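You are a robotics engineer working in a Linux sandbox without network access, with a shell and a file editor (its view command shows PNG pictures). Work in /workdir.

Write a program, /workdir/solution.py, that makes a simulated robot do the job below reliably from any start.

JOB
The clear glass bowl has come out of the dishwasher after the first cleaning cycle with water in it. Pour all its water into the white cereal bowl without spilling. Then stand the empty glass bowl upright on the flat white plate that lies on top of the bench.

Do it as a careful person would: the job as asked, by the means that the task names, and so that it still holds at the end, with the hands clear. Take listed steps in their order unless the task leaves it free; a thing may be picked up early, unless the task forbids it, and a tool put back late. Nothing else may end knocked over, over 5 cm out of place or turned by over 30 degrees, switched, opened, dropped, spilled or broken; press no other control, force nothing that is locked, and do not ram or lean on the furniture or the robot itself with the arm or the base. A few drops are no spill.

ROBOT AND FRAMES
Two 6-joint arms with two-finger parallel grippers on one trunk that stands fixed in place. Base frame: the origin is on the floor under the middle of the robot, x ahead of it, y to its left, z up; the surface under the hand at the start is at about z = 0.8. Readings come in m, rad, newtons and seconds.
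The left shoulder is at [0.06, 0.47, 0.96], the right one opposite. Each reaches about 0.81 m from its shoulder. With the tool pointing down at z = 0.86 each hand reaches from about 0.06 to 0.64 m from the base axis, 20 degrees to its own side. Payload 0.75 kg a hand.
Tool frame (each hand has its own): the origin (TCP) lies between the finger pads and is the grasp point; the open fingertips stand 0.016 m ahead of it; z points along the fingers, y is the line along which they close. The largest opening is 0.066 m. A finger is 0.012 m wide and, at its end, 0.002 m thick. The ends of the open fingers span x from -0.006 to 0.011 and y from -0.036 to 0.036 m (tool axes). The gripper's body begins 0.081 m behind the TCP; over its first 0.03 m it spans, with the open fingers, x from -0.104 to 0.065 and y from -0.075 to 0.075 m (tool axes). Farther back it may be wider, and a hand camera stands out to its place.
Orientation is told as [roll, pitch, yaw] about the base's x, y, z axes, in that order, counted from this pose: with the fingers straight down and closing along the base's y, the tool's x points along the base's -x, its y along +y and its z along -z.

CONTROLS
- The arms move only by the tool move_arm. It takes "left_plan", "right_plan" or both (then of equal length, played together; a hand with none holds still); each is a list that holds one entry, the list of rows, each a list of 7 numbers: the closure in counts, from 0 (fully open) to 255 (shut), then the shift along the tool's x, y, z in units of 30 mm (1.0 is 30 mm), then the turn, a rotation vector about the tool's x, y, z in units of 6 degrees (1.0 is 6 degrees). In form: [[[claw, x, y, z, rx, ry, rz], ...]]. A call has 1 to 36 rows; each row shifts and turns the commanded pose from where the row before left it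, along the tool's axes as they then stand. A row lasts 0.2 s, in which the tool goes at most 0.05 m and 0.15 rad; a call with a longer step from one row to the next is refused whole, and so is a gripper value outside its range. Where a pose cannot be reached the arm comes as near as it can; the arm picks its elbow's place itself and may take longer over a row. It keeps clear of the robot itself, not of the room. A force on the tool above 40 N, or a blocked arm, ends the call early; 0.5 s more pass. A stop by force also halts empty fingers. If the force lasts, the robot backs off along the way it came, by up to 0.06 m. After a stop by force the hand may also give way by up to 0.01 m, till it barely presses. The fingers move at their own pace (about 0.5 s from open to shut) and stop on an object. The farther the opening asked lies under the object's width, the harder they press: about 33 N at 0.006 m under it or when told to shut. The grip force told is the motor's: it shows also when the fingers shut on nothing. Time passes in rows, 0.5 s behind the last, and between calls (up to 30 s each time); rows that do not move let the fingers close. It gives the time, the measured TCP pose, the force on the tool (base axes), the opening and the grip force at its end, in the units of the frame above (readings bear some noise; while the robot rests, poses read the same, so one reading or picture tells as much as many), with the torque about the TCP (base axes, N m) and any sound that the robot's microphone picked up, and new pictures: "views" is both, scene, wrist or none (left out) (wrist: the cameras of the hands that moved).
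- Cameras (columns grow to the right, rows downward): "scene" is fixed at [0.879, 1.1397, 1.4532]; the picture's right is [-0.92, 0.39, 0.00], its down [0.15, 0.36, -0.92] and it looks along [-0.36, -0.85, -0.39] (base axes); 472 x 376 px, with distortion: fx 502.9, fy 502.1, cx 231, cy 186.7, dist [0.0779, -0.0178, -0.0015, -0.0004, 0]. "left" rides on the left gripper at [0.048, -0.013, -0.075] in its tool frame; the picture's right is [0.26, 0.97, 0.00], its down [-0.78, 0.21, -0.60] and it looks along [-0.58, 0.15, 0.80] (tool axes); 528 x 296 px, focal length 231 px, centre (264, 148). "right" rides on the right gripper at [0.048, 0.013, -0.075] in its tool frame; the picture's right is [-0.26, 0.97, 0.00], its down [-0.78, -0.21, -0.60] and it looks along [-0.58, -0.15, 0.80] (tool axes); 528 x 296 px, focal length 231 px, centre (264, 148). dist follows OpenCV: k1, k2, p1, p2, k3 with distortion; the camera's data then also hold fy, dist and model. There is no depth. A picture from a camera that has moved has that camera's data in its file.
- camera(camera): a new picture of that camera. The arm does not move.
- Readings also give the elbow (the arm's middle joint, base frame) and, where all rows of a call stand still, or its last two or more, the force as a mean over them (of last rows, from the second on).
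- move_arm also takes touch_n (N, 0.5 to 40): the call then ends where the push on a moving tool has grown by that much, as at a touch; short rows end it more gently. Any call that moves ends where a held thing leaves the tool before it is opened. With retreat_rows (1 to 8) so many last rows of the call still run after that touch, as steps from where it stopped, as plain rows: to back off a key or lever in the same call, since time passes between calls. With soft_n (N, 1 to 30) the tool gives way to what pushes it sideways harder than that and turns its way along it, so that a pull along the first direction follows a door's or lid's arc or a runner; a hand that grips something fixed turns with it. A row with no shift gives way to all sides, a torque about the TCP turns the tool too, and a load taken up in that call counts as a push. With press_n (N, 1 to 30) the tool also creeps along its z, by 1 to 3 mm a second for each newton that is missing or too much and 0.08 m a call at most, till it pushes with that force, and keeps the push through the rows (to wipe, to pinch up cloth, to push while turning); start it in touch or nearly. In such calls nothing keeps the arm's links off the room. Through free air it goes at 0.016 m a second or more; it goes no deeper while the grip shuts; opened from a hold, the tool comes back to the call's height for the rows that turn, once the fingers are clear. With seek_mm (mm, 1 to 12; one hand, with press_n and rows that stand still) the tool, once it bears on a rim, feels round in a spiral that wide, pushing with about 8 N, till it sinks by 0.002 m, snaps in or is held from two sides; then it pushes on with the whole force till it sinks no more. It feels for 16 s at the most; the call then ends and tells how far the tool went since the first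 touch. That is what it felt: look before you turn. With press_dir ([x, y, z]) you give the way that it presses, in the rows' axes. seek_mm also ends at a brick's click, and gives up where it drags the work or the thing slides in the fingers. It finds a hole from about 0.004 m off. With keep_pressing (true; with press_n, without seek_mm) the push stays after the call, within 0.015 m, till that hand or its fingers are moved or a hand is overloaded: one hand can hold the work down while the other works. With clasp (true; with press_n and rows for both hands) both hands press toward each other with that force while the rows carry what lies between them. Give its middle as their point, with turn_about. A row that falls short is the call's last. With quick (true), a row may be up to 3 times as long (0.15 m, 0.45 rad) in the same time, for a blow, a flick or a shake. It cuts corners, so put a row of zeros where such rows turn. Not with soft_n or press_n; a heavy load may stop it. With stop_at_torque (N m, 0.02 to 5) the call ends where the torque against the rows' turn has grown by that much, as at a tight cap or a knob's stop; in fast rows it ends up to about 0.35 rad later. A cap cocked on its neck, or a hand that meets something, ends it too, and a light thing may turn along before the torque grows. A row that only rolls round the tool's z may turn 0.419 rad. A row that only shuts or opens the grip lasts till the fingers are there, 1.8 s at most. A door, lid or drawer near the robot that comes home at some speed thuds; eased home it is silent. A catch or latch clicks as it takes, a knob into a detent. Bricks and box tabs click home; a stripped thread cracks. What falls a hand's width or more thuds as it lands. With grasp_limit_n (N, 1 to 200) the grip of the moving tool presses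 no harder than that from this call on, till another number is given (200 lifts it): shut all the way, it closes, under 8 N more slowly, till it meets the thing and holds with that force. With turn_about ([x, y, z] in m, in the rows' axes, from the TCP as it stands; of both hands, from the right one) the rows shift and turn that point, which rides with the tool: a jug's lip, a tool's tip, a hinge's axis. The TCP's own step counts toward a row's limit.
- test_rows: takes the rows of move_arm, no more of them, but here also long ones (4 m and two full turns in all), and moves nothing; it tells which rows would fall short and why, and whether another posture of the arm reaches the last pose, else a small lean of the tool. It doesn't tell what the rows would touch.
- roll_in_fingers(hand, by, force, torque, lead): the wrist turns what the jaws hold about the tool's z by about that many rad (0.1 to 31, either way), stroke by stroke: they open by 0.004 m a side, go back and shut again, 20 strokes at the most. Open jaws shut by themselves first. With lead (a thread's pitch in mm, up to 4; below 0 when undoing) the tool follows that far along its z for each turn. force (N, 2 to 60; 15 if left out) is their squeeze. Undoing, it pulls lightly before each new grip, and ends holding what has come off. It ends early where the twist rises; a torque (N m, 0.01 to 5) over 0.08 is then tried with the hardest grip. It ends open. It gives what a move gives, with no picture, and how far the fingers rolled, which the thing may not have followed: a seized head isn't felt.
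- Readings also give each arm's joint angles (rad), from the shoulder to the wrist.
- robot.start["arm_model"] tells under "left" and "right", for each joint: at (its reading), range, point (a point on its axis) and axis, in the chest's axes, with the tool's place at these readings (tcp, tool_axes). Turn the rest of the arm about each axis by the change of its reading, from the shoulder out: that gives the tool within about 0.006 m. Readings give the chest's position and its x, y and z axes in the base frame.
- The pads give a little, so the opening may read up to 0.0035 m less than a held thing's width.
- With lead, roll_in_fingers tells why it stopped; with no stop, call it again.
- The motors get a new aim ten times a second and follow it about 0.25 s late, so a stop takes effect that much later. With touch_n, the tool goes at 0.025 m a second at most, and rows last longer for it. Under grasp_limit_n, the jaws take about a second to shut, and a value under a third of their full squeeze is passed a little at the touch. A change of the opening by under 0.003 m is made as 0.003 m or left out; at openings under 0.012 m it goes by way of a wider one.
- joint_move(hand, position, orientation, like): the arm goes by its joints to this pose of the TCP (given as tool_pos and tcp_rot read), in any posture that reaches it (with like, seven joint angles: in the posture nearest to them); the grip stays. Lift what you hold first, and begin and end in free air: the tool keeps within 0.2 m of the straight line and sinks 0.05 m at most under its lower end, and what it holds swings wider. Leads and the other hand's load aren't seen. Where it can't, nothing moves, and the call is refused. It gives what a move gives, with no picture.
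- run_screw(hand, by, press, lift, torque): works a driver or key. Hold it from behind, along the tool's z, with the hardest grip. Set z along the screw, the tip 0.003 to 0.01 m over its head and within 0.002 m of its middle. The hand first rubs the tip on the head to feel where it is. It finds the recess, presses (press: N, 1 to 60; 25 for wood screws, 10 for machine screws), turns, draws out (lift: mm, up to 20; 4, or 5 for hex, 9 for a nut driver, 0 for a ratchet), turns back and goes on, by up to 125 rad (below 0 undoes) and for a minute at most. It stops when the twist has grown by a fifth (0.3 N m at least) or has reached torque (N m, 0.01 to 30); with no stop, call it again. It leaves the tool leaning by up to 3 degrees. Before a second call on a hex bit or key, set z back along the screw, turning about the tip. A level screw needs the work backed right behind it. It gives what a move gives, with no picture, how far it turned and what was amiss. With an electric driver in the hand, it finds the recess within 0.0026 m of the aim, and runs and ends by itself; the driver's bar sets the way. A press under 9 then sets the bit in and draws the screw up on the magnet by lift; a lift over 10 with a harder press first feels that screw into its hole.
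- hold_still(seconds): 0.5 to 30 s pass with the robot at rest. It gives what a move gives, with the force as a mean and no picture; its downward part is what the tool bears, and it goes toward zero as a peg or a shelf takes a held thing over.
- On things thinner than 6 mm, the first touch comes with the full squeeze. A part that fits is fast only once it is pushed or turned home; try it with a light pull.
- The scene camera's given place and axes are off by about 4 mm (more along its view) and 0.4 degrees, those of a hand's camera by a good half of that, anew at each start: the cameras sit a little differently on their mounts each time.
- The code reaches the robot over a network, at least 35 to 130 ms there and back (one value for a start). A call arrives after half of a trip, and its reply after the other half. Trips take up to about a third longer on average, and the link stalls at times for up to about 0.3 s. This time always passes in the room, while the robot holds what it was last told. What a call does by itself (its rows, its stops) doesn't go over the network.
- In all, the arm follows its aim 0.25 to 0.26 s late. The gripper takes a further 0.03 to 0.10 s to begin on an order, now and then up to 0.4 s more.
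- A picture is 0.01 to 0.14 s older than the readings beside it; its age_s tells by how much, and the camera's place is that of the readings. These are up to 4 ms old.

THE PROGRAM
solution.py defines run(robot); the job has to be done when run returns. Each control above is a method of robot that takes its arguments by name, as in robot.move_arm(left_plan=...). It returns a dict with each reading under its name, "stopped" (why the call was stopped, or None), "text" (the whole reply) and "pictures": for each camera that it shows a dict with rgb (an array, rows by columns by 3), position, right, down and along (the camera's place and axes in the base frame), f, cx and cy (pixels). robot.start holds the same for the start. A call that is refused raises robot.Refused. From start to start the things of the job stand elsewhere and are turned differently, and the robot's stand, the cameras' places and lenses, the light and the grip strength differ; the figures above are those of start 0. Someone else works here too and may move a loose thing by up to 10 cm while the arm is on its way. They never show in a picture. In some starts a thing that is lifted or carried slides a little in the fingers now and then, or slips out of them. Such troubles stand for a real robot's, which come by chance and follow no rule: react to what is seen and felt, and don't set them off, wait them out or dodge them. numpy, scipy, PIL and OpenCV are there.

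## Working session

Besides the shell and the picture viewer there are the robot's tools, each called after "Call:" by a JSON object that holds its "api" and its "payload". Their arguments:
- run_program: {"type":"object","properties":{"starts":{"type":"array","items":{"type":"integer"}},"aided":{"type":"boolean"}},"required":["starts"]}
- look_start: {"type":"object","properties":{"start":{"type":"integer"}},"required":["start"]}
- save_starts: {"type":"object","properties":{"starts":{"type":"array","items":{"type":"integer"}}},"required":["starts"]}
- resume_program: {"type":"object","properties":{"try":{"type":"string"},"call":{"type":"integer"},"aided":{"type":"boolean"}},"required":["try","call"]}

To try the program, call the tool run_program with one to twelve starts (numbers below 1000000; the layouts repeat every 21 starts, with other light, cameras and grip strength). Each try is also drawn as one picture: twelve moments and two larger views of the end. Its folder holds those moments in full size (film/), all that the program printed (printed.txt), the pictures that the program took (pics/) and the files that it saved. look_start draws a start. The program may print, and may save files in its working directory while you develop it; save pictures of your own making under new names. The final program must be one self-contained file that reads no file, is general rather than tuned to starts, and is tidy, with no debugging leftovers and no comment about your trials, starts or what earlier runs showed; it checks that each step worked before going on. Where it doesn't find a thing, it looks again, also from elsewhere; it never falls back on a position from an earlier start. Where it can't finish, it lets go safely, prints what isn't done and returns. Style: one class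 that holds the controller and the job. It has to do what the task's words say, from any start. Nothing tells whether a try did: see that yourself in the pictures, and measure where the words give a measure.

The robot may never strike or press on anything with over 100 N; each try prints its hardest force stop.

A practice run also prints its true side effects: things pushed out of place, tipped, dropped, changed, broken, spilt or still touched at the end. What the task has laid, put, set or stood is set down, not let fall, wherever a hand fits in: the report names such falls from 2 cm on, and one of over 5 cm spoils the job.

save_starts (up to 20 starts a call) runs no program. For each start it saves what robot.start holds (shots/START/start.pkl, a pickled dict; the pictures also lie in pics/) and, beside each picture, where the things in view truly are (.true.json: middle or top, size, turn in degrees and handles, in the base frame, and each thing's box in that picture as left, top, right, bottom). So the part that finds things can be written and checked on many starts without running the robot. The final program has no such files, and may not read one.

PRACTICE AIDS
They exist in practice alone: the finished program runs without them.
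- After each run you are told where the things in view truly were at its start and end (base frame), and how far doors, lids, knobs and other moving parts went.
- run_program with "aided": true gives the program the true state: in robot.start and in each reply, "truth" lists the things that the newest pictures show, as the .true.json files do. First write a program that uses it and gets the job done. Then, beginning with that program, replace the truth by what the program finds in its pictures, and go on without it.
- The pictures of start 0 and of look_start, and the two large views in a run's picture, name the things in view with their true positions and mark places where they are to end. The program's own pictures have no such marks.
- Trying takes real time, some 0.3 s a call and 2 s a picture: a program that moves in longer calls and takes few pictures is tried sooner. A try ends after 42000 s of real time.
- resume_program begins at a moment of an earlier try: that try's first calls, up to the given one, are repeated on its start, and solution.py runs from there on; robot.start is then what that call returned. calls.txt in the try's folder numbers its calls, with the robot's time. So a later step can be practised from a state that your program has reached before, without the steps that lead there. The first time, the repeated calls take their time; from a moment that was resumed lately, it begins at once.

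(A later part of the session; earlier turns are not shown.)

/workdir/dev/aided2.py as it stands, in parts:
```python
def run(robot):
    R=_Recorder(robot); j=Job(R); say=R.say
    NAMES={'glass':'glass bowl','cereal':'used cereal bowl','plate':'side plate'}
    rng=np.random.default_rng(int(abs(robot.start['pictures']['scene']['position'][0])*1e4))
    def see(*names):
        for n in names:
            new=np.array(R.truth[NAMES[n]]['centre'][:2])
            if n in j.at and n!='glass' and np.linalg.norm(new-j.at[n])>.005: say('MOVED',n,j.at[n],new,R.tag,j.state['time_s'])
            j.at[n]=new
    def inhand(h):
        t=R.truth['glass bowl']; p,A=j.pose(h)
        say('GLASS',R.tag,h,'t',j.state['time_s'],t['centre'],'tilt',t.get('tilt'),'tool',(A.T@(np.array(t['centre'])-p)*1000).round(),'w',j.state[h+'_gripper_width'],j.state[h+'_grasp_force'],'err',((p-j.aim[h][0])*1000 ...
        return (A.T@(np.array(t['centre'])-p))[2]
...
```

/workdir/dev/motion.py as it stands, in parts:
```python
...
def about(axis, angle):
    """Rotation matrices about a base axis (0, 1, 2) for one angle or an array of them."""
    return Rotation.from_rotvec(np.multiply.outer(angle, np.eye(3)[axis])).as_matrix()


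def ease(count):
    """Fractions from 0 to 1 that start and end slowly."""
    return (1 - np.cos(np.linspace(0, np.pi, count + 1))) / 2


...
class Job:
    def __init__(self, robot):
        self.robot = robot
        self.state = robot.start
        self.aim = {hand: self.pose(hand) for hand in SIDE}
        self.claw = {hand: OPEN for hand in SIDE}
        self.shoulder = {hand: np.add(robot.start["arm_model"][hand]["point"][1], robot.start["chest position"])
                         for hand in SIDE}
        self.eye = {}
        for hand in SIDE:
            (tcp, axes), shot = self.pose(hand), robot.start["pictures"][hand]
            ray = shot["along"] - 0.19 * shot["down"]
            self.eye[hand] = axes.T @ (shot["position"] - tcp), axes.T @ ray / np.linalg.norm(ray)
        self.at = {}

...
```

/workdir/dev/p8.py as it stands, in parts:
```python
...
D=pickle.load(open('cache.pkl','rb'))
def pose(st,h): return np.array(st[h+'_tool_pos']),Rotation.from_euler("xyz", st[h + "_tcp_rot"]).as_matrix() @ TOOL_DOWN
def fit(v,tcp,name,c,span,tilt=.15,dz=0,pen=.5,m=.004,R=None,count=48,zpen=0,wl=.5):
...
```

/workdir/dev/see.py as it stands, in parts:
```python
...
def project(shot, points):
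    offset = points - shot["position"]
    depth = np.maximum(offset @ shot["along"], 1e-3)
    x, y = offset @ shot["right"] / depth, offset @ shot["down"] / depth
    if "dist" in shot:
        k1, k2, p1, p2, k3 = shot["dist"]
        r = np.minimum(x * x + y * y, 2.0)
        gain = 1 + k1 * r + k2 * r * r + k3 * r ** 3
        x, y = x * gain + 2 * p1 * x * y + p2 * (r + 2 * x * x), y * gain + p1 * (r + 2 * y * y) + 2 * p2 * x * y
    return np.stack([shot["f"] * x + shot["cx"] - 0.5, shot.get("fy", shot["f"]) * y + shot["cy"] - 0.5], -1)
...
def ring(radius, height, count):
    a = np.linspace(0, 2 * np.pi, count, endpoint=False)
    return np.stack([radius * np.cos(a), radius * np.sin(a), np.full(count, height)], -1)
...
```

View /workdir/dev/o.png

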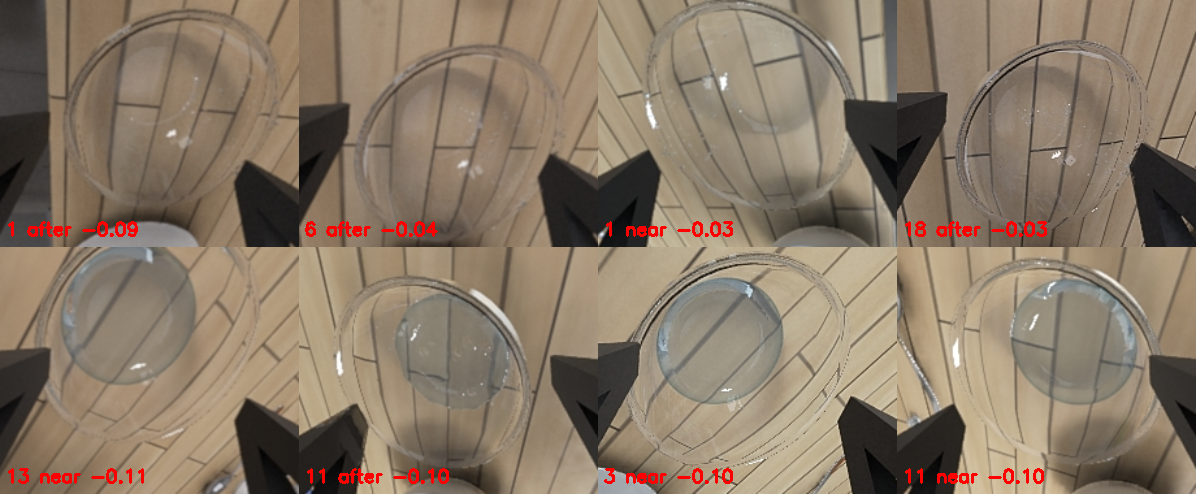

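```bash
cd /workdir/dev && cat > main.py <<'E'
"""Pours the glass bowl's water into the cereal bowl, then stands the glass bowl on the plate.

The glass bowl is pinched by its wall and carried low. The hand that reaches the cereal bowl pours and sets the
glass bowl down; the hand that reaches the plate takes it from there. The bowl's own frame has its origin under its
foot, z up its axis and x from the pinched wall to the lip that it pours over.
"""
import cv2
import numpy as np
from scipy import ndimage
from scipy.spatial.transform import Rotation

UP = np.array([0.0, 0.0, 1.0])
TOOL_DOWN = np.diag([-1.0, 1.0, -1.0])
SIDE = {"left": 1, "right": -1}
OTHER = {"left": "right", "right": "left"}
UPPER_ARM, FOREARM, HAND = 0.306, 0.3, 0.2
OPEN, AJAR, LOOSE, SHUT = 0, 60, 110, 255

# The bench and the things on it, in metres. Rims and the glass bowl's wall are given as (radius, height).
BENCH_Z, STAND_X, STAND_Z = 0.8, 0.19, 0.84
CELL = 0.005
BENCH = np.stack(np.meshgrid(np.arange(0.2, 0.69, CELL), np.arange(-0.52, 0.521, CELL), indexing="ij"), -1)
RIM = {"plate": (0.1, 0.019), "cereal": (0.075, 0.067), "glass": (0.074, 0.078)}
WALL = [(0.04, 0.0), (0.06, 0.02), (0.07, 0.045), (0.08, 0.078)]
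PLATE_WELL = 0.006
PINCH, LIP = np.array([-0.077, 0.0, 0.079]), np.array([0.078, 0.0, 0.079])

GRIP_DEPTH, GRIP_LEAN, GRIP_SLANT = 0.042, np.radians(20), np.radians(12)
CLEARANCE = 0.02
SLIDE_LIMIT, SLIDE_UNKNOWN = 0.013, 0.025
CHECK_TILT, FULL_TILT = 32, 105
TRIES = 8


def about(axis, angle):
    """Rotation matrices about a base axis (0, 1, 2) for one angle or an array of them."""
    turns = Rotation.from_rotvec(np.outer(angle, np.eye(3)[axis]))
    return turns.as_matrix().reshape(np.shape(angle) + (3, 3))


def bearing(vector):
    return np.arctan2(vector[..., 1], vector[..., 0])


def length(vector):
    return np.linalg.norm(vector, axis=-1)


def ease(count):
    """Fractions from 0 to 1 that start and end slowly."""
    return (1 - np.cos(np.linspace(0, np.pi, int(count) + 1))) / 2


def above(spots, height=0.0):
    """Points at a height over spots of the bench."""
    return np.insert(spots, 2, BENCH_Z + height, axis=-1)


def circle(radius, height, angles=np.linspace(0, 2 * np.pi, 64, endpoint=False)):
    return np.stack([radius * np.cos(angles), radius * np.sin(angles), np.full(len(angles), height)], -1)


def lattice(*axes):
    return np.stack(np.meshgrid(*axes, indexing="ij"), -1).reshape(-1, len(axes))


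def refine(score, trials, spread):
    """The best parameters and their score, found by sampling ever closer round the best trials."""
    rng = np.random.default_rng(0)
    for scale in 0.65 ** np.arange(6):
        best = trials[np.argsort(score(trials))[-16:]]
        trials = np.concatenate([best, np.repeat(best, 30, 0) + scale * rng.normal(0, spread, (480, len(spread)))])
    scores = score(trials)
    return trials[scores.argmax()], scores.max()


def project(view, points):
    offset = points - view["position"]
    depth = np.maximum(offset @ view["along"], 1e-3)
    x, y = offset @ view["right"] / depth, offset @ view["down"] / depth
    if "dist" in view:
        k1, k2, p1, p2, k3 = view["dist"]
        r = np.minimum(x * x + y * y, 2.0)
        gain = 1 + k1 * r + k2 * r ** 2 + k3 * r ** 3
        x, y = x * gain + 2 * p1 * x * y + p2 * (r + 2 * x * x), y * gain + p1 * (r + 2 * y * y) + 2 * p2 * x * y
    return np.stack([view["f"] * x + view["cx"], view.get("fy", view["f"]) * y + view["cy"]], -1) - 0.5


def sample(layer, pixels):
    """A layer's values at rows of pixels; zero outside the picture."""
    return cv2.remap(layer, np.clip(pixels, -9, 9999).astype(np.float32), None, cv2.INTER_LINEAR)


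def line_field(rgb, blur, floor):
    """How clearly a line runs through each pixel, as a vector at twice the angle of the line's normal."""
    grey = cv2.GaussianBlur(np.log(rgb.mean(2, dtype=np.float32) + floor), (0, 0), 0.7)
    gx, gy = cv2.Sobel(grey, -1, 1, 0) / 8, cv2.Sobel(grey, -1, 0, 1) / 8
    tensor = cv2.GaussianBlur(np.dstack([gx * gx - gy * gy, 2 * gx * gy, gx * gx + gy * gy]), (0, 0), blur)
    return tensor[..., :2] / (tensor[..., 2:] + 0.014 ** 2)


def line_match(field, curves):
    """How well the lines of a field follow curves of pixels, from -1 to 1 at each of their points."""
    tangent = np.gradient(curves, axis=1)
    twice, lines = 2 * np.arctan2(tangent[..., 0], -tangent[..., 1]), sample(field, curves)
    return lines[..., 0] * np.cos(twice) + lines[..., 1] * np.sin(twice)


def study(picture):
    """Adds layers to a picture: what the fingers leave in sight, china, bare wood, edges and lines of glass."""
    def morph(mask, operation, size):
        return cv2.morphologyEx(mask.astype(np.float32), operation, np.ones((size, size)))

    soft = cv2.GaussianBlur(picture["rgb"].astype(np.float32) + 4, (0, 0), 1.0)
    light, warmth = soft.mean(2), np.log(soft[..., 0] / soft[..., 2])
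    bench = sample(np.dstack([light, warmth]), project(picture, above(BENCH[16::2, ::2]))).reshape(-1, 2)
    bench = bench[bench[:, 0] >= 0.55 * np.percentile(bench[:, 0], 98)]
    wood_light, wood_warmth = np.median(bench[bench[:, 1] > np.percentile(bench[:, 1], 90) - 0.12], axis=0)
    seen = 1 - morph(morph(light < 0.45 * wood_light, cv2.MORPH_OPEN, 7), cv2.MORPH_DILATE, 7)
    pale = np.clip((wood_warmth - warmth - 0.09) / 0.15, 0, 1)
    white = pale * np.clip((light / max(wood_light, 1) - 0.7) / 0.25, 0, 1)
    china = morph(morph(white > 0.85, cv2.MORPH_CLOSE, 5), cv2.MORPH_OPEN, 15)
    edges = line_field(picture["rgb"], 0.7, 4) * seen[..., None]
    lines = edges * (1 - morph(china, cv2.MORPH_GRADIENT, 11))[..., None]
    grain = cv2.GaussianBlur(np.dstack([lines, seen]), (0, 0), 30)
    lines -= seen[..., None] * grain[..., :2] / (grain[..., 2:] + 1e-3)
    return dict(picture, seen=seen, warmth=warmth, white=white * seen, dull=(1 - white) * seen,
                wood=(1 - pale) * seen, edges=edges, lines=lines)


def rim_match(view, name, place, margin):
    """How well a thing's rim fits a view; place(ring) lays a ring of the thing at each pose that is tried."""
    radius, height = RIM[name]
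    rim = project(view, place(circle(radius, height)))
    if name == "glass":
        return line_match(view["lines"], rim).mean(1)
    inside = sample(view["white"], project(view, place(circle(radius - margin, height))))
    outside = sample(view["dull"], project(view, place(circle(radius + margin, height))))
    return (0.6 * inside * outside + 0.4 * line_match(view["edges"], rim)).mean(1)


class Job:
    def __init__(self, robot):
        self.robot = robot
        self.state = robot.start
        self.aim = {hand: self.pose(hand) for hand in SIDE}
        self.claw = {hand: OPEN for hand in SIDE}
        self.shoulder, self.eye = {}, {}
        for hand in SIDE:
            self.shoulder[hand] = np.add(robot.start["arm_model"][hand]["point"][1], robot.start["chest position"])
            (tcp, axes), picture = self.pose(hand), robot.start["pictures"][hand]
            ray = picture["along"] - 0.19 * picture["down"]
            self.eye[hand] = axes.T @ (picture["position"] - tcp), axes.T @ ray / length(ray)
        self.at, self.in_scene = {}, {}
        self.bare, self.surveys = None, 0
        self.parked, self.holder = set(), None
        self.yaw, self.slide, self.sag = 0.0, 0.0, 0.02
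        self.to_do = ["pour the water into the cereal bowl", "stand the glass bowl on the plate"]

    # The arms

    def pose(self, hand):
        return (np.array(self.state[hand + "_tool_pos"]),
                Rotation.from_euler("xyz", self.state[hand + "_tcp_rot"]).as_matrix() @ TOOL_DOWN)

    def joints(self, hand, tcp, axes):
        """Joint angles for tool poses, and how far the wrist then is from the shoulder."""
        wrist = tcp - HAND * axes[..., 2] - self.shoulder[hand]
        waist, reach = bearing(wrist), length(wrist)
        bend = np.arccos(np.clip((reach ** 2 - UPPER_ARM ** 2 - FOREARM ** 2) / (2 * UPPER_ARM * FOREARM), -1, 1))
        upper = np.arccos(wrist[..., 2] / reach) - np.arctan2(FOREARM * np.sin(bend),
                                                              UPPER_ARM + FOREARM * np.cos(bend))
        rest = np.swapaxes(about(2, waist) @ about(1, upper + bend), -1, -2) @ axes
        return np.stack([waist, upper, bend, bearing(rest[..., 2]), np.arccos(np.clip(rest[..., 2, 2], -1, 1)),
                         np.arctan2(rest[..., 2, 1], -rest[..., 2, 0])], -1), reach

    def forward(self, hand, q):
        upper = about(2, q[:, 0]) @ about(1, q[:, 1])
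        fore = upper @ about(1, q[:, 2])
        axes = fore @ about(2, q[:, 3]) @ about(1, q[:, 4]) @ about(2, q[:, 5])
        return self.shoulder[hand] + UPPER_ARM * upper[..., 2] + FOREARM * fore[..., 2] + HAND * axes[..., 2], axes

    def margin(self, hand, tcp, axes):
        """What the arm has to spare at these poses, in millimetres of reach or the like of a joint's range."""
        q, reach = self.joints(hand, tcp, axes)
        _, upper, bend, roll, wrist, spin = np.moveaxis(np.degrees(q), -1, 0)
        return np.min([590 - 1000 * reach, 4 * (79 - upper), 2 * (155 - bend), 2 * (170 - abs(roll)),
                       2 * (wrist - 10), 4 * (124 - wrist), 2 * (170 - abs(spin))], axis=0)

    def follow(self, hand, tcp, axes, step=0.045, rest=0, views="none"):
        """Leads the tool through poses; tells whether it got through them all."""
        rows, (p, r) = [], self.aim[hand]
        for p_next, r_next in zip(np.reshape(tcp, (-1, 3)), np.reshape(axes, (-1, 3, 3))):
            spin = Rotation.from_matrix(r.T @ r_next).as_rotvec()
            count = int(np.ceil(max(1, length(p_next - p) / step, length(spin) / 0.14)))
            shift, spin = (p_next - p) / count, spin / count
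            for _ in range(count):
                rows.append([self.claw[hand], *(r.T @ shift / 0.03).tolist(), *(np.degrees(spin) / 6).tolist()])
                p, r = p + shift, r @ Rotation.from_rotvec(spin).as_matrix()
        rows += [[self.claw[hand], 0, 0, 0, 0, 0, 0]] * rest
        self.parked.discard(hand)
        for first in range(0, len(rows), 36):
            self.state = self.robot.move_arm(**{hand + "_plan": [rows[first:first + 36]]}, views=views)
            if self.state["stopped"] or "out of reach" in self.state["text"]:
                self.aim[hand] = self.pose(hand)
                return False
        self.aim[hand] = p, r
        return True

    def travel(self, hand, tcp, axes, views="none"):
        """Takes an empty hand through free air, by its joints and never under the straight line."""
        start = self.aim[hand][0]
        q0, q1 = self.joints(hand, *self.aim[hand])[0], self.joints(hand, tcp, axes)[0]
        t = ease(max(4, abs(q1 - q0).max() / 0.085, length(tcp - start) / 0.027))[1:]
        path, turns = self.forward(hand, q0 + np.outer(t, q1 - q0))
        path[:, 2] = np.maximum(path[:, 2], start[2] + t * (tcp[2] - start[2]))
        return self.follow(hand, path, turns, views=views)

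    def park(self, hand):
        if hand not in self.parked and self.travel(hand, np.array([0.27, 0.3 * SIDE[hand], 1.12]), TOOL_DOWN):
            self.parked.add(hand)

    # Seeing

    def look(self, hand, target, distance, axes=None):
        """Brings a hand's camera to a view of a point through its open fingers."""
        self.park(OTHER[hand])
        place, ray = self.eye[hand]
        if axes is None:
            axes = about(2, bearing(target - self.shoulder[hand])) @ about(1, -0.1) @ TOOL_DOWN
        tcp = target - axes @ (place + distance * ray)
        wrist = tcp - HAND * axes[:, 2] - self.shoulder[hand]
        tcp[:2] -= max(0, length(wrist) - 0.565) * wrist[:2] / length(wrist[:2])
        self.claw[hand] = OPEN
        self.travel(hand, tcp, axes, "wrist")
        return self.view(hand)

    def picture(self, camera):
        if camera not in self.state.get("pictures", {}):
            self.state = {**self.state, "pictures": self.robot.camera(camera=camera)["pictures"]}
        return self.state["pictures"][camera]

    def view(self, camera):
        """The camera's newest picture with its layers, and the point that its errors of aim turn about."""
        return dict(study(self.picture(camera)), pivot=self.pose(camera)[0] if camera in SIDE else None)

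    def fit(self, view, name, spot, span):
        """Where a thing stands within a span of a spot, and how well it fits. A hand's camera may be tilted."""
        riding = view["pivot"] is not None
        pivot = view["pivot"] if riding else np.zeros(3)
        base = self.ground(spot) if name == "glass" else 0.0

        def score(trials):
            tilt = Rotation.from_rotvec(np.insert(trials[:, 2:], 2, 0, axis=1)).as_matrix()
            feet = above(spot + trials[:, None, :2], base) - pivot
            match = rim_match(view, name, lambda ring: pivot + (feet + ring) @ tilt, 0.004 if riding else 0.008)
            return match - (3 if name == "glass" else 1) * length(trials[:, 2:]) ** 2

        steps = np.arange(-span, span + 0.001, 0.004 if name == "glass" else 0.008)
        best, match = refine(score, lattice(steps, steps, [0], [0]), [0.004, 0.004, 0.04 * riding, 0.04 * riding])
        return spot + best[:2], match

    def survey(self):
        """Finds the three things and the bare bench; each new survey looks from other places."""
        rows, distance = [((0.44,), 0.45), ((0.36, 0.53), 0.36), ((0.4, 0.58), 0.3)][min(self.surveys, 2)]
        sweep = np.array([0.1, 0.3]) if len(rows) == 1 else np.array([0.0, 0.15, 0.3]) + 0.015 * (self.surveys % 5)
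        self.surveys += 1
        views = [self.look(hand, above(np.array([x, y * SIDE[hand]])), distance, about(2, -0.3 * SIDE[hand]) @ TOOL_DOWN)
                 for hand in ("right", "left") for x in rows for y in sweep]
        scene = self.view("scene")
        spots, free = above(BENCH.reshape(-1, 1, 2)), np.ones(BENCH.shape[:2], bool)
        for name, (radius, height) in RIM.items():
            total, weight = 0, 1
            for view in views + [scene] * (name != "glass"):
                match = rim_match(view, name, lambda ring: spots + ring[::2], 0.012).reshape(free.shape)
                total += ndimage.maximum_filter(match, 9)
                weight += sample(view["seen"], project(view, spots + circle(radius, height)[::8])).mean(1)
            merit = ndimage.uniform_filter(total / weight.reshape(free.shape), 5)
            self.at[name] = BENCH[free][merit[free].argmax()]
            if name != "plate" or len(self.to_do) > 1:
                free &= length(BENCH - self.at[name]) > radius + 0.04
        for name in ("cereal", "plate"):
            self.in_scene[name] = self.fit(scene, name, self.at[name], 0.05)
        if self.bare is None:
            wood = np.max([sample(view["wood"], project(view, above(BENCH))) for view in views + [scene]], axis=0)
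            wood = ndimage.median_filter(wood > 0.5, 3)
            for name in RIM:
                wood |= length(BENCH - self.at[name]) < RIM[name][0]
            self.bare = ndimage.distance_transform_edt(wood) * CELL > 0.075

    def measure(self, hand, name):
        """Measures the place of the cereal bowl or the plate from nearby, helped by the scene camera."""
        for _ in range(TRIES):
            guess = self.at[name]
            view = self.look(hand, above(guess, RIM[name][1]), 0.12 + 2 * RIM[name][0])
            spot, match = self.fit(view, name, guess, 0.12)
            if match < 0.45:
                self.survey()
                continue
            self.at[name] = spot
            if length(spot - guess) > 0.04:
                continue
            scene = self.view("scene")
            self.in_scene[name] = seen, match = self.fit(scene, name, spot, 0.04)
            if match > 0.4 and length(seen - spot) < 0.05:
                sight = spot - scene["position"][:2]
                sight /= length(sight)
                self.at[name] = spot + 0.55 * (seen - spot) - 0.35 * sight * (sight @ (seen - spot))
            return
        raise RuntimeError(f"the {name} could not be made out")

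    def has_moved(self, name):
        """Tells by the scene camera whether the cereal bowl or the plate has moved, and follows it."""
        scene, (before, match_before) = self.view("scene"), self.in_scene[name]
        now, match = self.fit(scene, name, before, 0.11)
        if min(match, match_before) < 0.35 or length(now - before) < 0.012:
            return False
        self.at[name] = self.at[name] + now - before
        self.in_scene[name] = now, match
        return True

    def find_glass(self, hand, axes=None):
        """Looks at the standing glass bowl from nearby, following or seeking it if it is not where it was."""
        for _ in range(TRIES):
            guess = self.at["glass"]
            view = self.look(hand, above(guess, self.ground(guess) + RIM["glass"][1]), 0.22, axes)
            spot, match = self.fit(view, "glass", guess, 0.12)
            if match < 0.26:
                self.survey()
            else:
                self.at["glass"] = spot
                if length(spot - guess) < 0.035:
                    return view
            if self.margin(hand, above(self.at["glass"], 0.1), TOOL_DOWN) < -100:
                hand, axes = OTHER[hand], None
        raise RuntimeError("the glass bowl was not found standing upright")

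    def has_water(self, view):
        """Water shows as a disc that is less warm in colour than the wood round it."""
        rings = np.stack([circle(radius, 0.012) for radius in (0.01, 0.02, 0.03, 0.07, 0.08)])
        pixels = project(view, above(self.at["glass"]) + rings)
        warmth = np.where(sample(view["seen"], pixels) > 0.99, sample(view["warmth"], pixels), np.nan)
        return np.nanmedian(warmth[3:]) - np.nanmedian(warmth[:3]) > 0.06

    def is_holding(self, hand):
        return self.state[hand + "_gripper_width"] > 0.0015

    def is_firm(self, hand, limit=SLIDE_LIMIT):
        """Measures from the near rim how far the bowl has slid in the fingers; tells whether the grip is good."""
        picture, (tcp, axes) = self.picture(hand), self.pose(hand)
        field, wall = line_field(picture["rgb"], 2.5, 20), about(1, -GRIP_LEAN)
        bowl_axes = axes @ self.grip_axes(hand).T
        arc = circle(-PINCH[0], PINCH[2], np.pi - SIDE[hand] * np.radians(np.linspace(-25, 75, 36))) - PINCH

        def score(trials):
            turn = Rotation.from_rotvec(trials[:, 1:] @ wall[:, :2].T).as_matrix()
            rim = arc @ np.swapaxes(turn, 1, 2) + (GRIP_DEPTH - trials[:, None, :1]) * wall[:, 2]
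            match = line_match(field, project(picture, tcp + rim @ bowl_axes.T)).mean(1)
            return match - 0.25 * abs(trials[:, 1:]).sum(1) - 2 * np.maximum(trials[:, 0], 0)

        trials = lattice(np.arange(-0.012, 0.03, 0.002), np.linspace(-0.3, 0.3, 11), np.linspace(-0.1, 0.2, 5))
        (slide, swing, hang), match = refine(score, trials, [0.001, 0.02, 0.02])
        self.slide = np.clip(slide, 0, SLIDE_UNKNOWN) if match > 0.35 else SLIDE_UNKNOWN
        return self.is_holding(hand) and self.slide < limit and max(abs(swing), hang) < 0.25

    # Planning

    def grip_axes(self, hand):
        """The tool's axes in the bowl's frame."""
        return about(1, -GRIP_LEAN) @ about(2, -SIDE[hand] * np.pi / 2) @ TOOL_DOWN @ about(1, -GRIP_SLANT)

    def tool(self, hand, feet, bowl_axes):
        """The tool's poses for poses of the bowl that it holds."""
        pinch = PINCH - (GRIP_DEPTH - self.slide) * about(1, -GRIP_LEAN)[:, 2]
        return feet + bowl_axes @ pinch, bowl_axes @ self.grip_axes(hand)

    def ground(self, spot):
        return PLATE_WELL if length(spot - self.at["plate"]) < RIM["plate"][0] else 0.0

    def gap(self, spots):
        """The free way from spots to the cereal bowl or the plate, whichever is nearer."""
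        return np.min([length(spots - self.at[name]) - RIM[name][0] for name in ("cereal", "plate")], axis=0)

    def grips(self, hand, spots):
        """The ways that the bowl's frame may point for a hand at each spot, and how good each is."""
        spots = spots[..., None, :]
        yaws = bearing(spots - self.shoulder[hand][:2]) + SIDE[hand] * np.radians(np.arange(-45, 151, 7.5))
        tcp, axes = self.tool(hand, above(spots), about(2, yaws))
        merit = np.minimum(self.margin(hand, tcp + 0.05 * UP, axes), self.margin(hand, tcp - 0.1 * axes[..., 2], axes))
        finger = spots - 0.11 * np.stack([np.cos(yaws), np.sin(yaws)], -1)
        return yaws, np.minimum(merit, np.where(self.gap(spots) > 0, 2000 * (self.gap(finger) - 0.015), np.inf))

    def best_yaw(self, hand, spot, wanted):
        yaws, merit = self.grips(hand, spot)
        return yaws[np.argmax(np.minimum(merit, 50) - 12 * abs(yaws - wanted))]

    def reaches(self, hand):
        return self.grips(hand, self.at["glass"])[1].max() > 5

    def free_spot(self, hands, near):
        """A bare spot for the glass bowl that the hands reach well, near the given places."""
        spots = BENCH[::3, ::3][self.bare[::3, ::3]]
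        spots = spots[(self.gap(spots) > 0.1) & (length(spots - near[0]) < 0.4)]
        if not len(spots):
            raise RuntimeError("there is no room on the bench for the glass bowl")
        margin = np.min([self.grips(hand, spots)[1].max(1) for hand in hands], axis=0)
        merit = np.minimum(margin, 50) + 600 * np.minimum(self.gap(spots), 0.13) + 2 * np.minimum(margin, 15)
        return spots[np.argmax(merit - 100 * sum(length(spots - place) for place in near))]

    def glide(self, spots, bowl_axes):
        """Feet for the bowl over a row of spots: low, yet clear of what is under it, and rising in good time."""
        points = np.concatenate([circle(*ring)[::4] for ring in WALL]) @ np.swapaxes(bowl_axes, -1, -2)
        under = points[..., :2] + spots[:, None]
        floor = np.where(under[..., 0] < STAND_X, STAND_Z - BENCH_Z, 0.005)
        for name in ("cereal", "plate"):
            floor = np.maximum(floor, RIM[name][1] * (length(under - self.at[name]) < RIM[name][0] + 0.015))
        need, index = (floor + CLEARANCE + self.sag - points[..., 2]).max(1), np.arange(len(spots))
        return above(spots, (need - 0.012 * abs(index[:, None] - index)).max(1))

    def pour_path(self, yaws, tilts):
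        """Poses of the bowl that bring its lip over the middle of the cereal bowl as it tilts."""
        yaw = np.interp(tilts, [0, FULL_TILT], yaws)
        bowl_axes = about(2, yaw) @ about(1, np.radians(tilts))
        short = np.interp(tilts, [0, 20, 40, 60, 100], [0.1, 0.05, 0.02, 0.008, 0.0])
        lips = self.at["cereal"] - short[:, None] * np.stack([np.cos(yaw), np.sin(yaw)], -1)
        return self.glide(lips - (bowl_axes @ LIP)[:, :2], bowl_axes), bowl_axes

    def plan_pour(self, hand):
        """The arm's margin for the best pour, and the ways that the bowl points at its start and end."""
        plans, ahead = [], bearing(self.at["cereal"] - self.shoulder[hand][:2])
        for first, change in lattice(np.arange(50, 131, 10), [0, 15, 30]):
            yaws = ahead + SIDE[hand] * np.radians([first, first + change])
            feet, bowl_axes = self.pour_path(yaws, np.linspace(0, FULL_TILT, 9))
            margin = self.margin(hand, *self.tool(hand, feet, bowl_axes)).min()
            merit = min(margin, 55) - 0.1 * change - 100 * length(feet[0, :2] - self.at["glass"])
            plans.append((merit, margin, tuple(yaws)))
        return max(plans)[1:]

    # Handling the glass bowl

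    def take(self, hand, wanted):
        """Pinches the bowl's wall and lifts it, with its frame pointing about the wanted way; tells whether it holds."""
        self.slide = 0.0
        self.find_glass(hand, self.tool(hand, UP, about(2, self.best_yaw(hand, self.at["glass"], wanted)))[1])
        if hand in self.parked or not self.reaches(hand):
            return False
        self.yaw = self.best_yaw(hand, self.at["glass"], wanted)
        tcp, axes = self.standing(hand)
        for height, tolerance in ((0.1, 0.028), (0.08, 0.012)):
            if not self.follow(hand, tcp - height * axes[:, 2], axes, step=0.025, views="wrist"):
                return False
            view, before = self.view(hand), self.at["glass"]
            spot, match = self.fit(view, "glass", before, 0.016)
            elsewhere, rival = self.fit(view, "glass", before, 0.1)
            self.at["glass"] = elsewhere if rival > 1.2 * match else spot
            if match < 0.18 or length(self.at["glass"] - before) > tolerance:
                return False
            tcp, axes = self.standing(hand)
        self.claw[hand] = AJAR
        down = np.linspace(0.07, 0, 7)[:, None]
        if not (self.follow(hand, tcp - down * axes[:, 2], [axes] * len(down)) and self.settle(hand, tcp)):
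            self.release(hand)
            return False
        self.claw[hand], self.holder = SHUT, hand
        self.follow(hand, *self.aim[hand], rest=1)
        if self.is_holding(hand) and self.follow(hand, self.aim[hand][0] + 0.048 * UP, axes, 0.012, views="wrist"):
            self.sag = np.clip(self.aim[hand][0][2] - self.pose(hand)[0][2] - 0.01, 0.012, 0.03)
            if self.is_firm(hand):
                return True
        self.set_down(hand)
        return False

    def standing(self, hand):
        """The tool's pose on the bowl as it stands at its spot."""
        return self.tool(hand, above(self.at["glass"], self.ground(self.at["glass"])), about(2, self.yaw))

    def settle(self, hand, tcp):
        """Makes up for the joints' friction; fails where something keeps the tool far from its place."""
        for _ in range(2):
            error = tcp - self.pose(hand)[0]
            if length(error) < 0.004:
                break
            if length(error) > 0.025 or not self.follow(hand, self.aim[hand][0] + error, self.aim[hand][1]):
                return False
        return True

    def carry(self, hand, goal, yaw):
        """Carries the bowl upright to a spot, round the cereal bowl where the arm allows it, else over it."""
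        for _ in range(3):
            start, cereal = self.at["glass"], self.at["cereal"]
            t = ease(max(4, length(goal - start) / 0.018, abs(yaw - self.yaw) / 0.085))
            a, b = complex(*(start - cereal)), complex(*(goal - cereal))
            arc = a * (b / a) ** t
            bowl_axes, options = about(2, self.yaw + t * (yaw - self.yaw)), []
            for spots in (start + np.outer(t, goal - start), cereal + np.column_stack([arc.real, arc.imag])):
                feet = self.glide(spots, bowl_axes)
                margin = self.margin(hand, *self.tool(hand, feet, bowl_axes)).min()
                options.append((min(margin, 30) - 300 * feet[:, 2].max(), feet))
            feet = max(options, key=lambda option: option[0])[1]
            if self.follow(hand, *self.tool(hand, feet, bowl_axes), step=0.032, views="both"):
                self.at["glass"], self.yaw = goal, yaw
                return True
            self.locate_held(hand)
            if not self.is_holding(hand):
                break
        return False

    def locate_held(self, hand):
        """Takes the bowl's spot and yaw from the hand's readings; gives its tilt in degrees."""
        tcp, axes = self.pose(hand)
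        bowl_axes = axes @ self.grip_axes(hand).T
        self.at["glass"] = (tcp - self.tool(hand, np.zeros(3), bowl_axes)[0])[:2]
        self.yaw += (bearing(bowl_axes[:, 1]) - self.yaw + np.pi / 2) % (2 * np.pi) - np.pi
        return np.degrees(np.arccos(np.clip(bowl_axes[2, 2], -1, 1)))

    def set_down(self, hand):
        """Lowers the bowl where it is until it stands, and lets go."""
        if self.is_holding(hand):
            self.slide = min(self.slide, 0.012)
            tcp, axes = self.standing(hand)
            self.follow(hand, tcp - 0.012 * UP, axes, step=0.007)
        self.release(hand)

    def release(self, hand):
        tcp, axes = self.aim[hand]
        self.claw[hand], self.holder = LOOSE, None
        self.follow(hand, tcp + 0.006 * UP, axes, rest=2)
        self.follow(hand, tcp - 0.1 * axes[:, 2] + 0.02 * UP, axes, step=0.015)

    def put(self, hand, spot):
        if self.is_holding(hand) and not self.carry(hand, spot, self.best_yaw(hand, spot, self.yaw)):
            self.put_aside(hand)
        else:
            self.set_down(hand)

    def put_aside(self, hand):
        """Sets the bowl down on the nearest free spot."""
        here = self.at["glass"]
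        on_bench = self.bare.ravel()[length(BENCH - here).argmin()]
        if self.is_holding(hand) and not (on_bench and self.gap(here) > 0.085):
            spot = self.free_spot([hand], [here, here])
            self.carry(hand, spot, self.best_yaw(hand, spot, self.yaw))
        self.set_down(hand)

    def bring_within_reach(self, hand, next_place):
        """Has the other hand move the bowl if this one can't get at it; tells whether it can by now."""
        if self.reaches(hand):
            return True
        giver = OTHER[hand]
        if not self.reaches(giver):
            self.survey()
        elif self.take(giver, bearing(self.at["glass"] - self.shoulder[giver][:2])):
            self.put(giver, self.free_spot(SIDE, [self.at["glass"], next_place]))
        return False

    def pour(self, hand, yaws, limit):
        """Tilts the held bowl over the cereal bowl and rights it again; tells whether it was tilted all the way."""
        for _ in range(3):
            stage = self.pour_path(yaws, np.zeros(1))[0][0, :2]
            if not (self.carry(hand, stage, yaws[0]) and self.is_firm(hand, limit)):
                return False
            if not self.has_moved("cereal"):
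                break
            yaws = self.plan_pour(hand)[1]
        else:
            return False
        cereal = self.at["cereal"]
        poured = (self.tilt(hand, yaws, CHECK_TILT * ease(9), views="both")
                  and self.is_firm(hand, limit + 0.005) and not self.has_moved("cereal")
                  and self.tilt(hand, yaws, np.linspace(CHECK_TILT, FULL_TILT, 19), rest=4))
        moved, self.at["cereal"] = self.at["cereal"], cereal
        for _ in range(3):
            tilt = self.locate_held(hand)
            if self.tilt(hand, yaws, tilt * ease(4 + tilt / 8)[::-1], views="wrist"):
                break
        self.at.update(glass=stage, cereal=moved)
        self.yaw = yaws[0]
        return poured

    def tilt(self, hand, yaws, tilts, **options):
        tcp, axes = self.tool(hand, *self.pour_path(yaws, tilts))
        return self.follow(hand, tcp[1:], axes[1:], **options)

    # The job

    def empty_glass(self, placer):
        hand = max(SIDE, key=lambda hand: self.plan_pour(hand)[0])
        for attempt in range(2 * TRIES):
            if not self.bring_within_reach(hand, self.at["cereal"]):
                continue
            if attempt == 0 or self.has_moved("cereal") or not self.measured:
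                self.measure(hand, "cereal")
            margin, yaws = self.plan_pour(hand)
            if margin < 0:
                raise RuntimeError("no arm can pour where the cereal bowl stands")
            handover = self.free_spot({hand, placer}, [self.pour_path(yaws, np.zeros(1))[0][0, :2], self.at["plate"]])
            if not self.take(hand, yaws[0]):
                continue
            poured = self.pour(hand, yaws, SLIDE_LIMIT + 0.001 * attempt)
            if poured and self.is_firm(hand, SLIDE_UNKNOWN) and self.gap(handover) > 0.1:
                self.put(hand, handover)
            else:
                self.put_aside(hand)
            if poured and not self.has_water(self.find_glass(hand, self.aim[hand][1])):
                return
        raise RuntimeError("the glass bowl could not be emptied")

    def stand_on_plate(self, hand):
        for attempt in range(2 * TRIES):
            if not self.bring_within_reach(hand, self.at["plate"]):
                continue
            if not self.take(hand, bearing(self.at["glass"] - self.shoulder[hand][:2])):
                continue
            for _ in range(3):
                goal = self.at["plate"]
                if not (self.carry(hand, goal, self.best_yaw(hand, goal, SIDE[hand] * np.pi / 4))
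                        and self.is_firm(hand, SLIDE_UNKNOWN) | True and self.has_moved("plate")):
                    break
            self.set_down(hand)
            self.find_glass(hand, self.aim[hand][1])
            self.has_moved("plate")
            if length(self.at["glass"] - self.at["plate"]) < 0.035:
                return
        raise RuntimeError("the glass bowl would not stand in the middle of the plate")
E
grep -c "" main.py
```

```text
624
```

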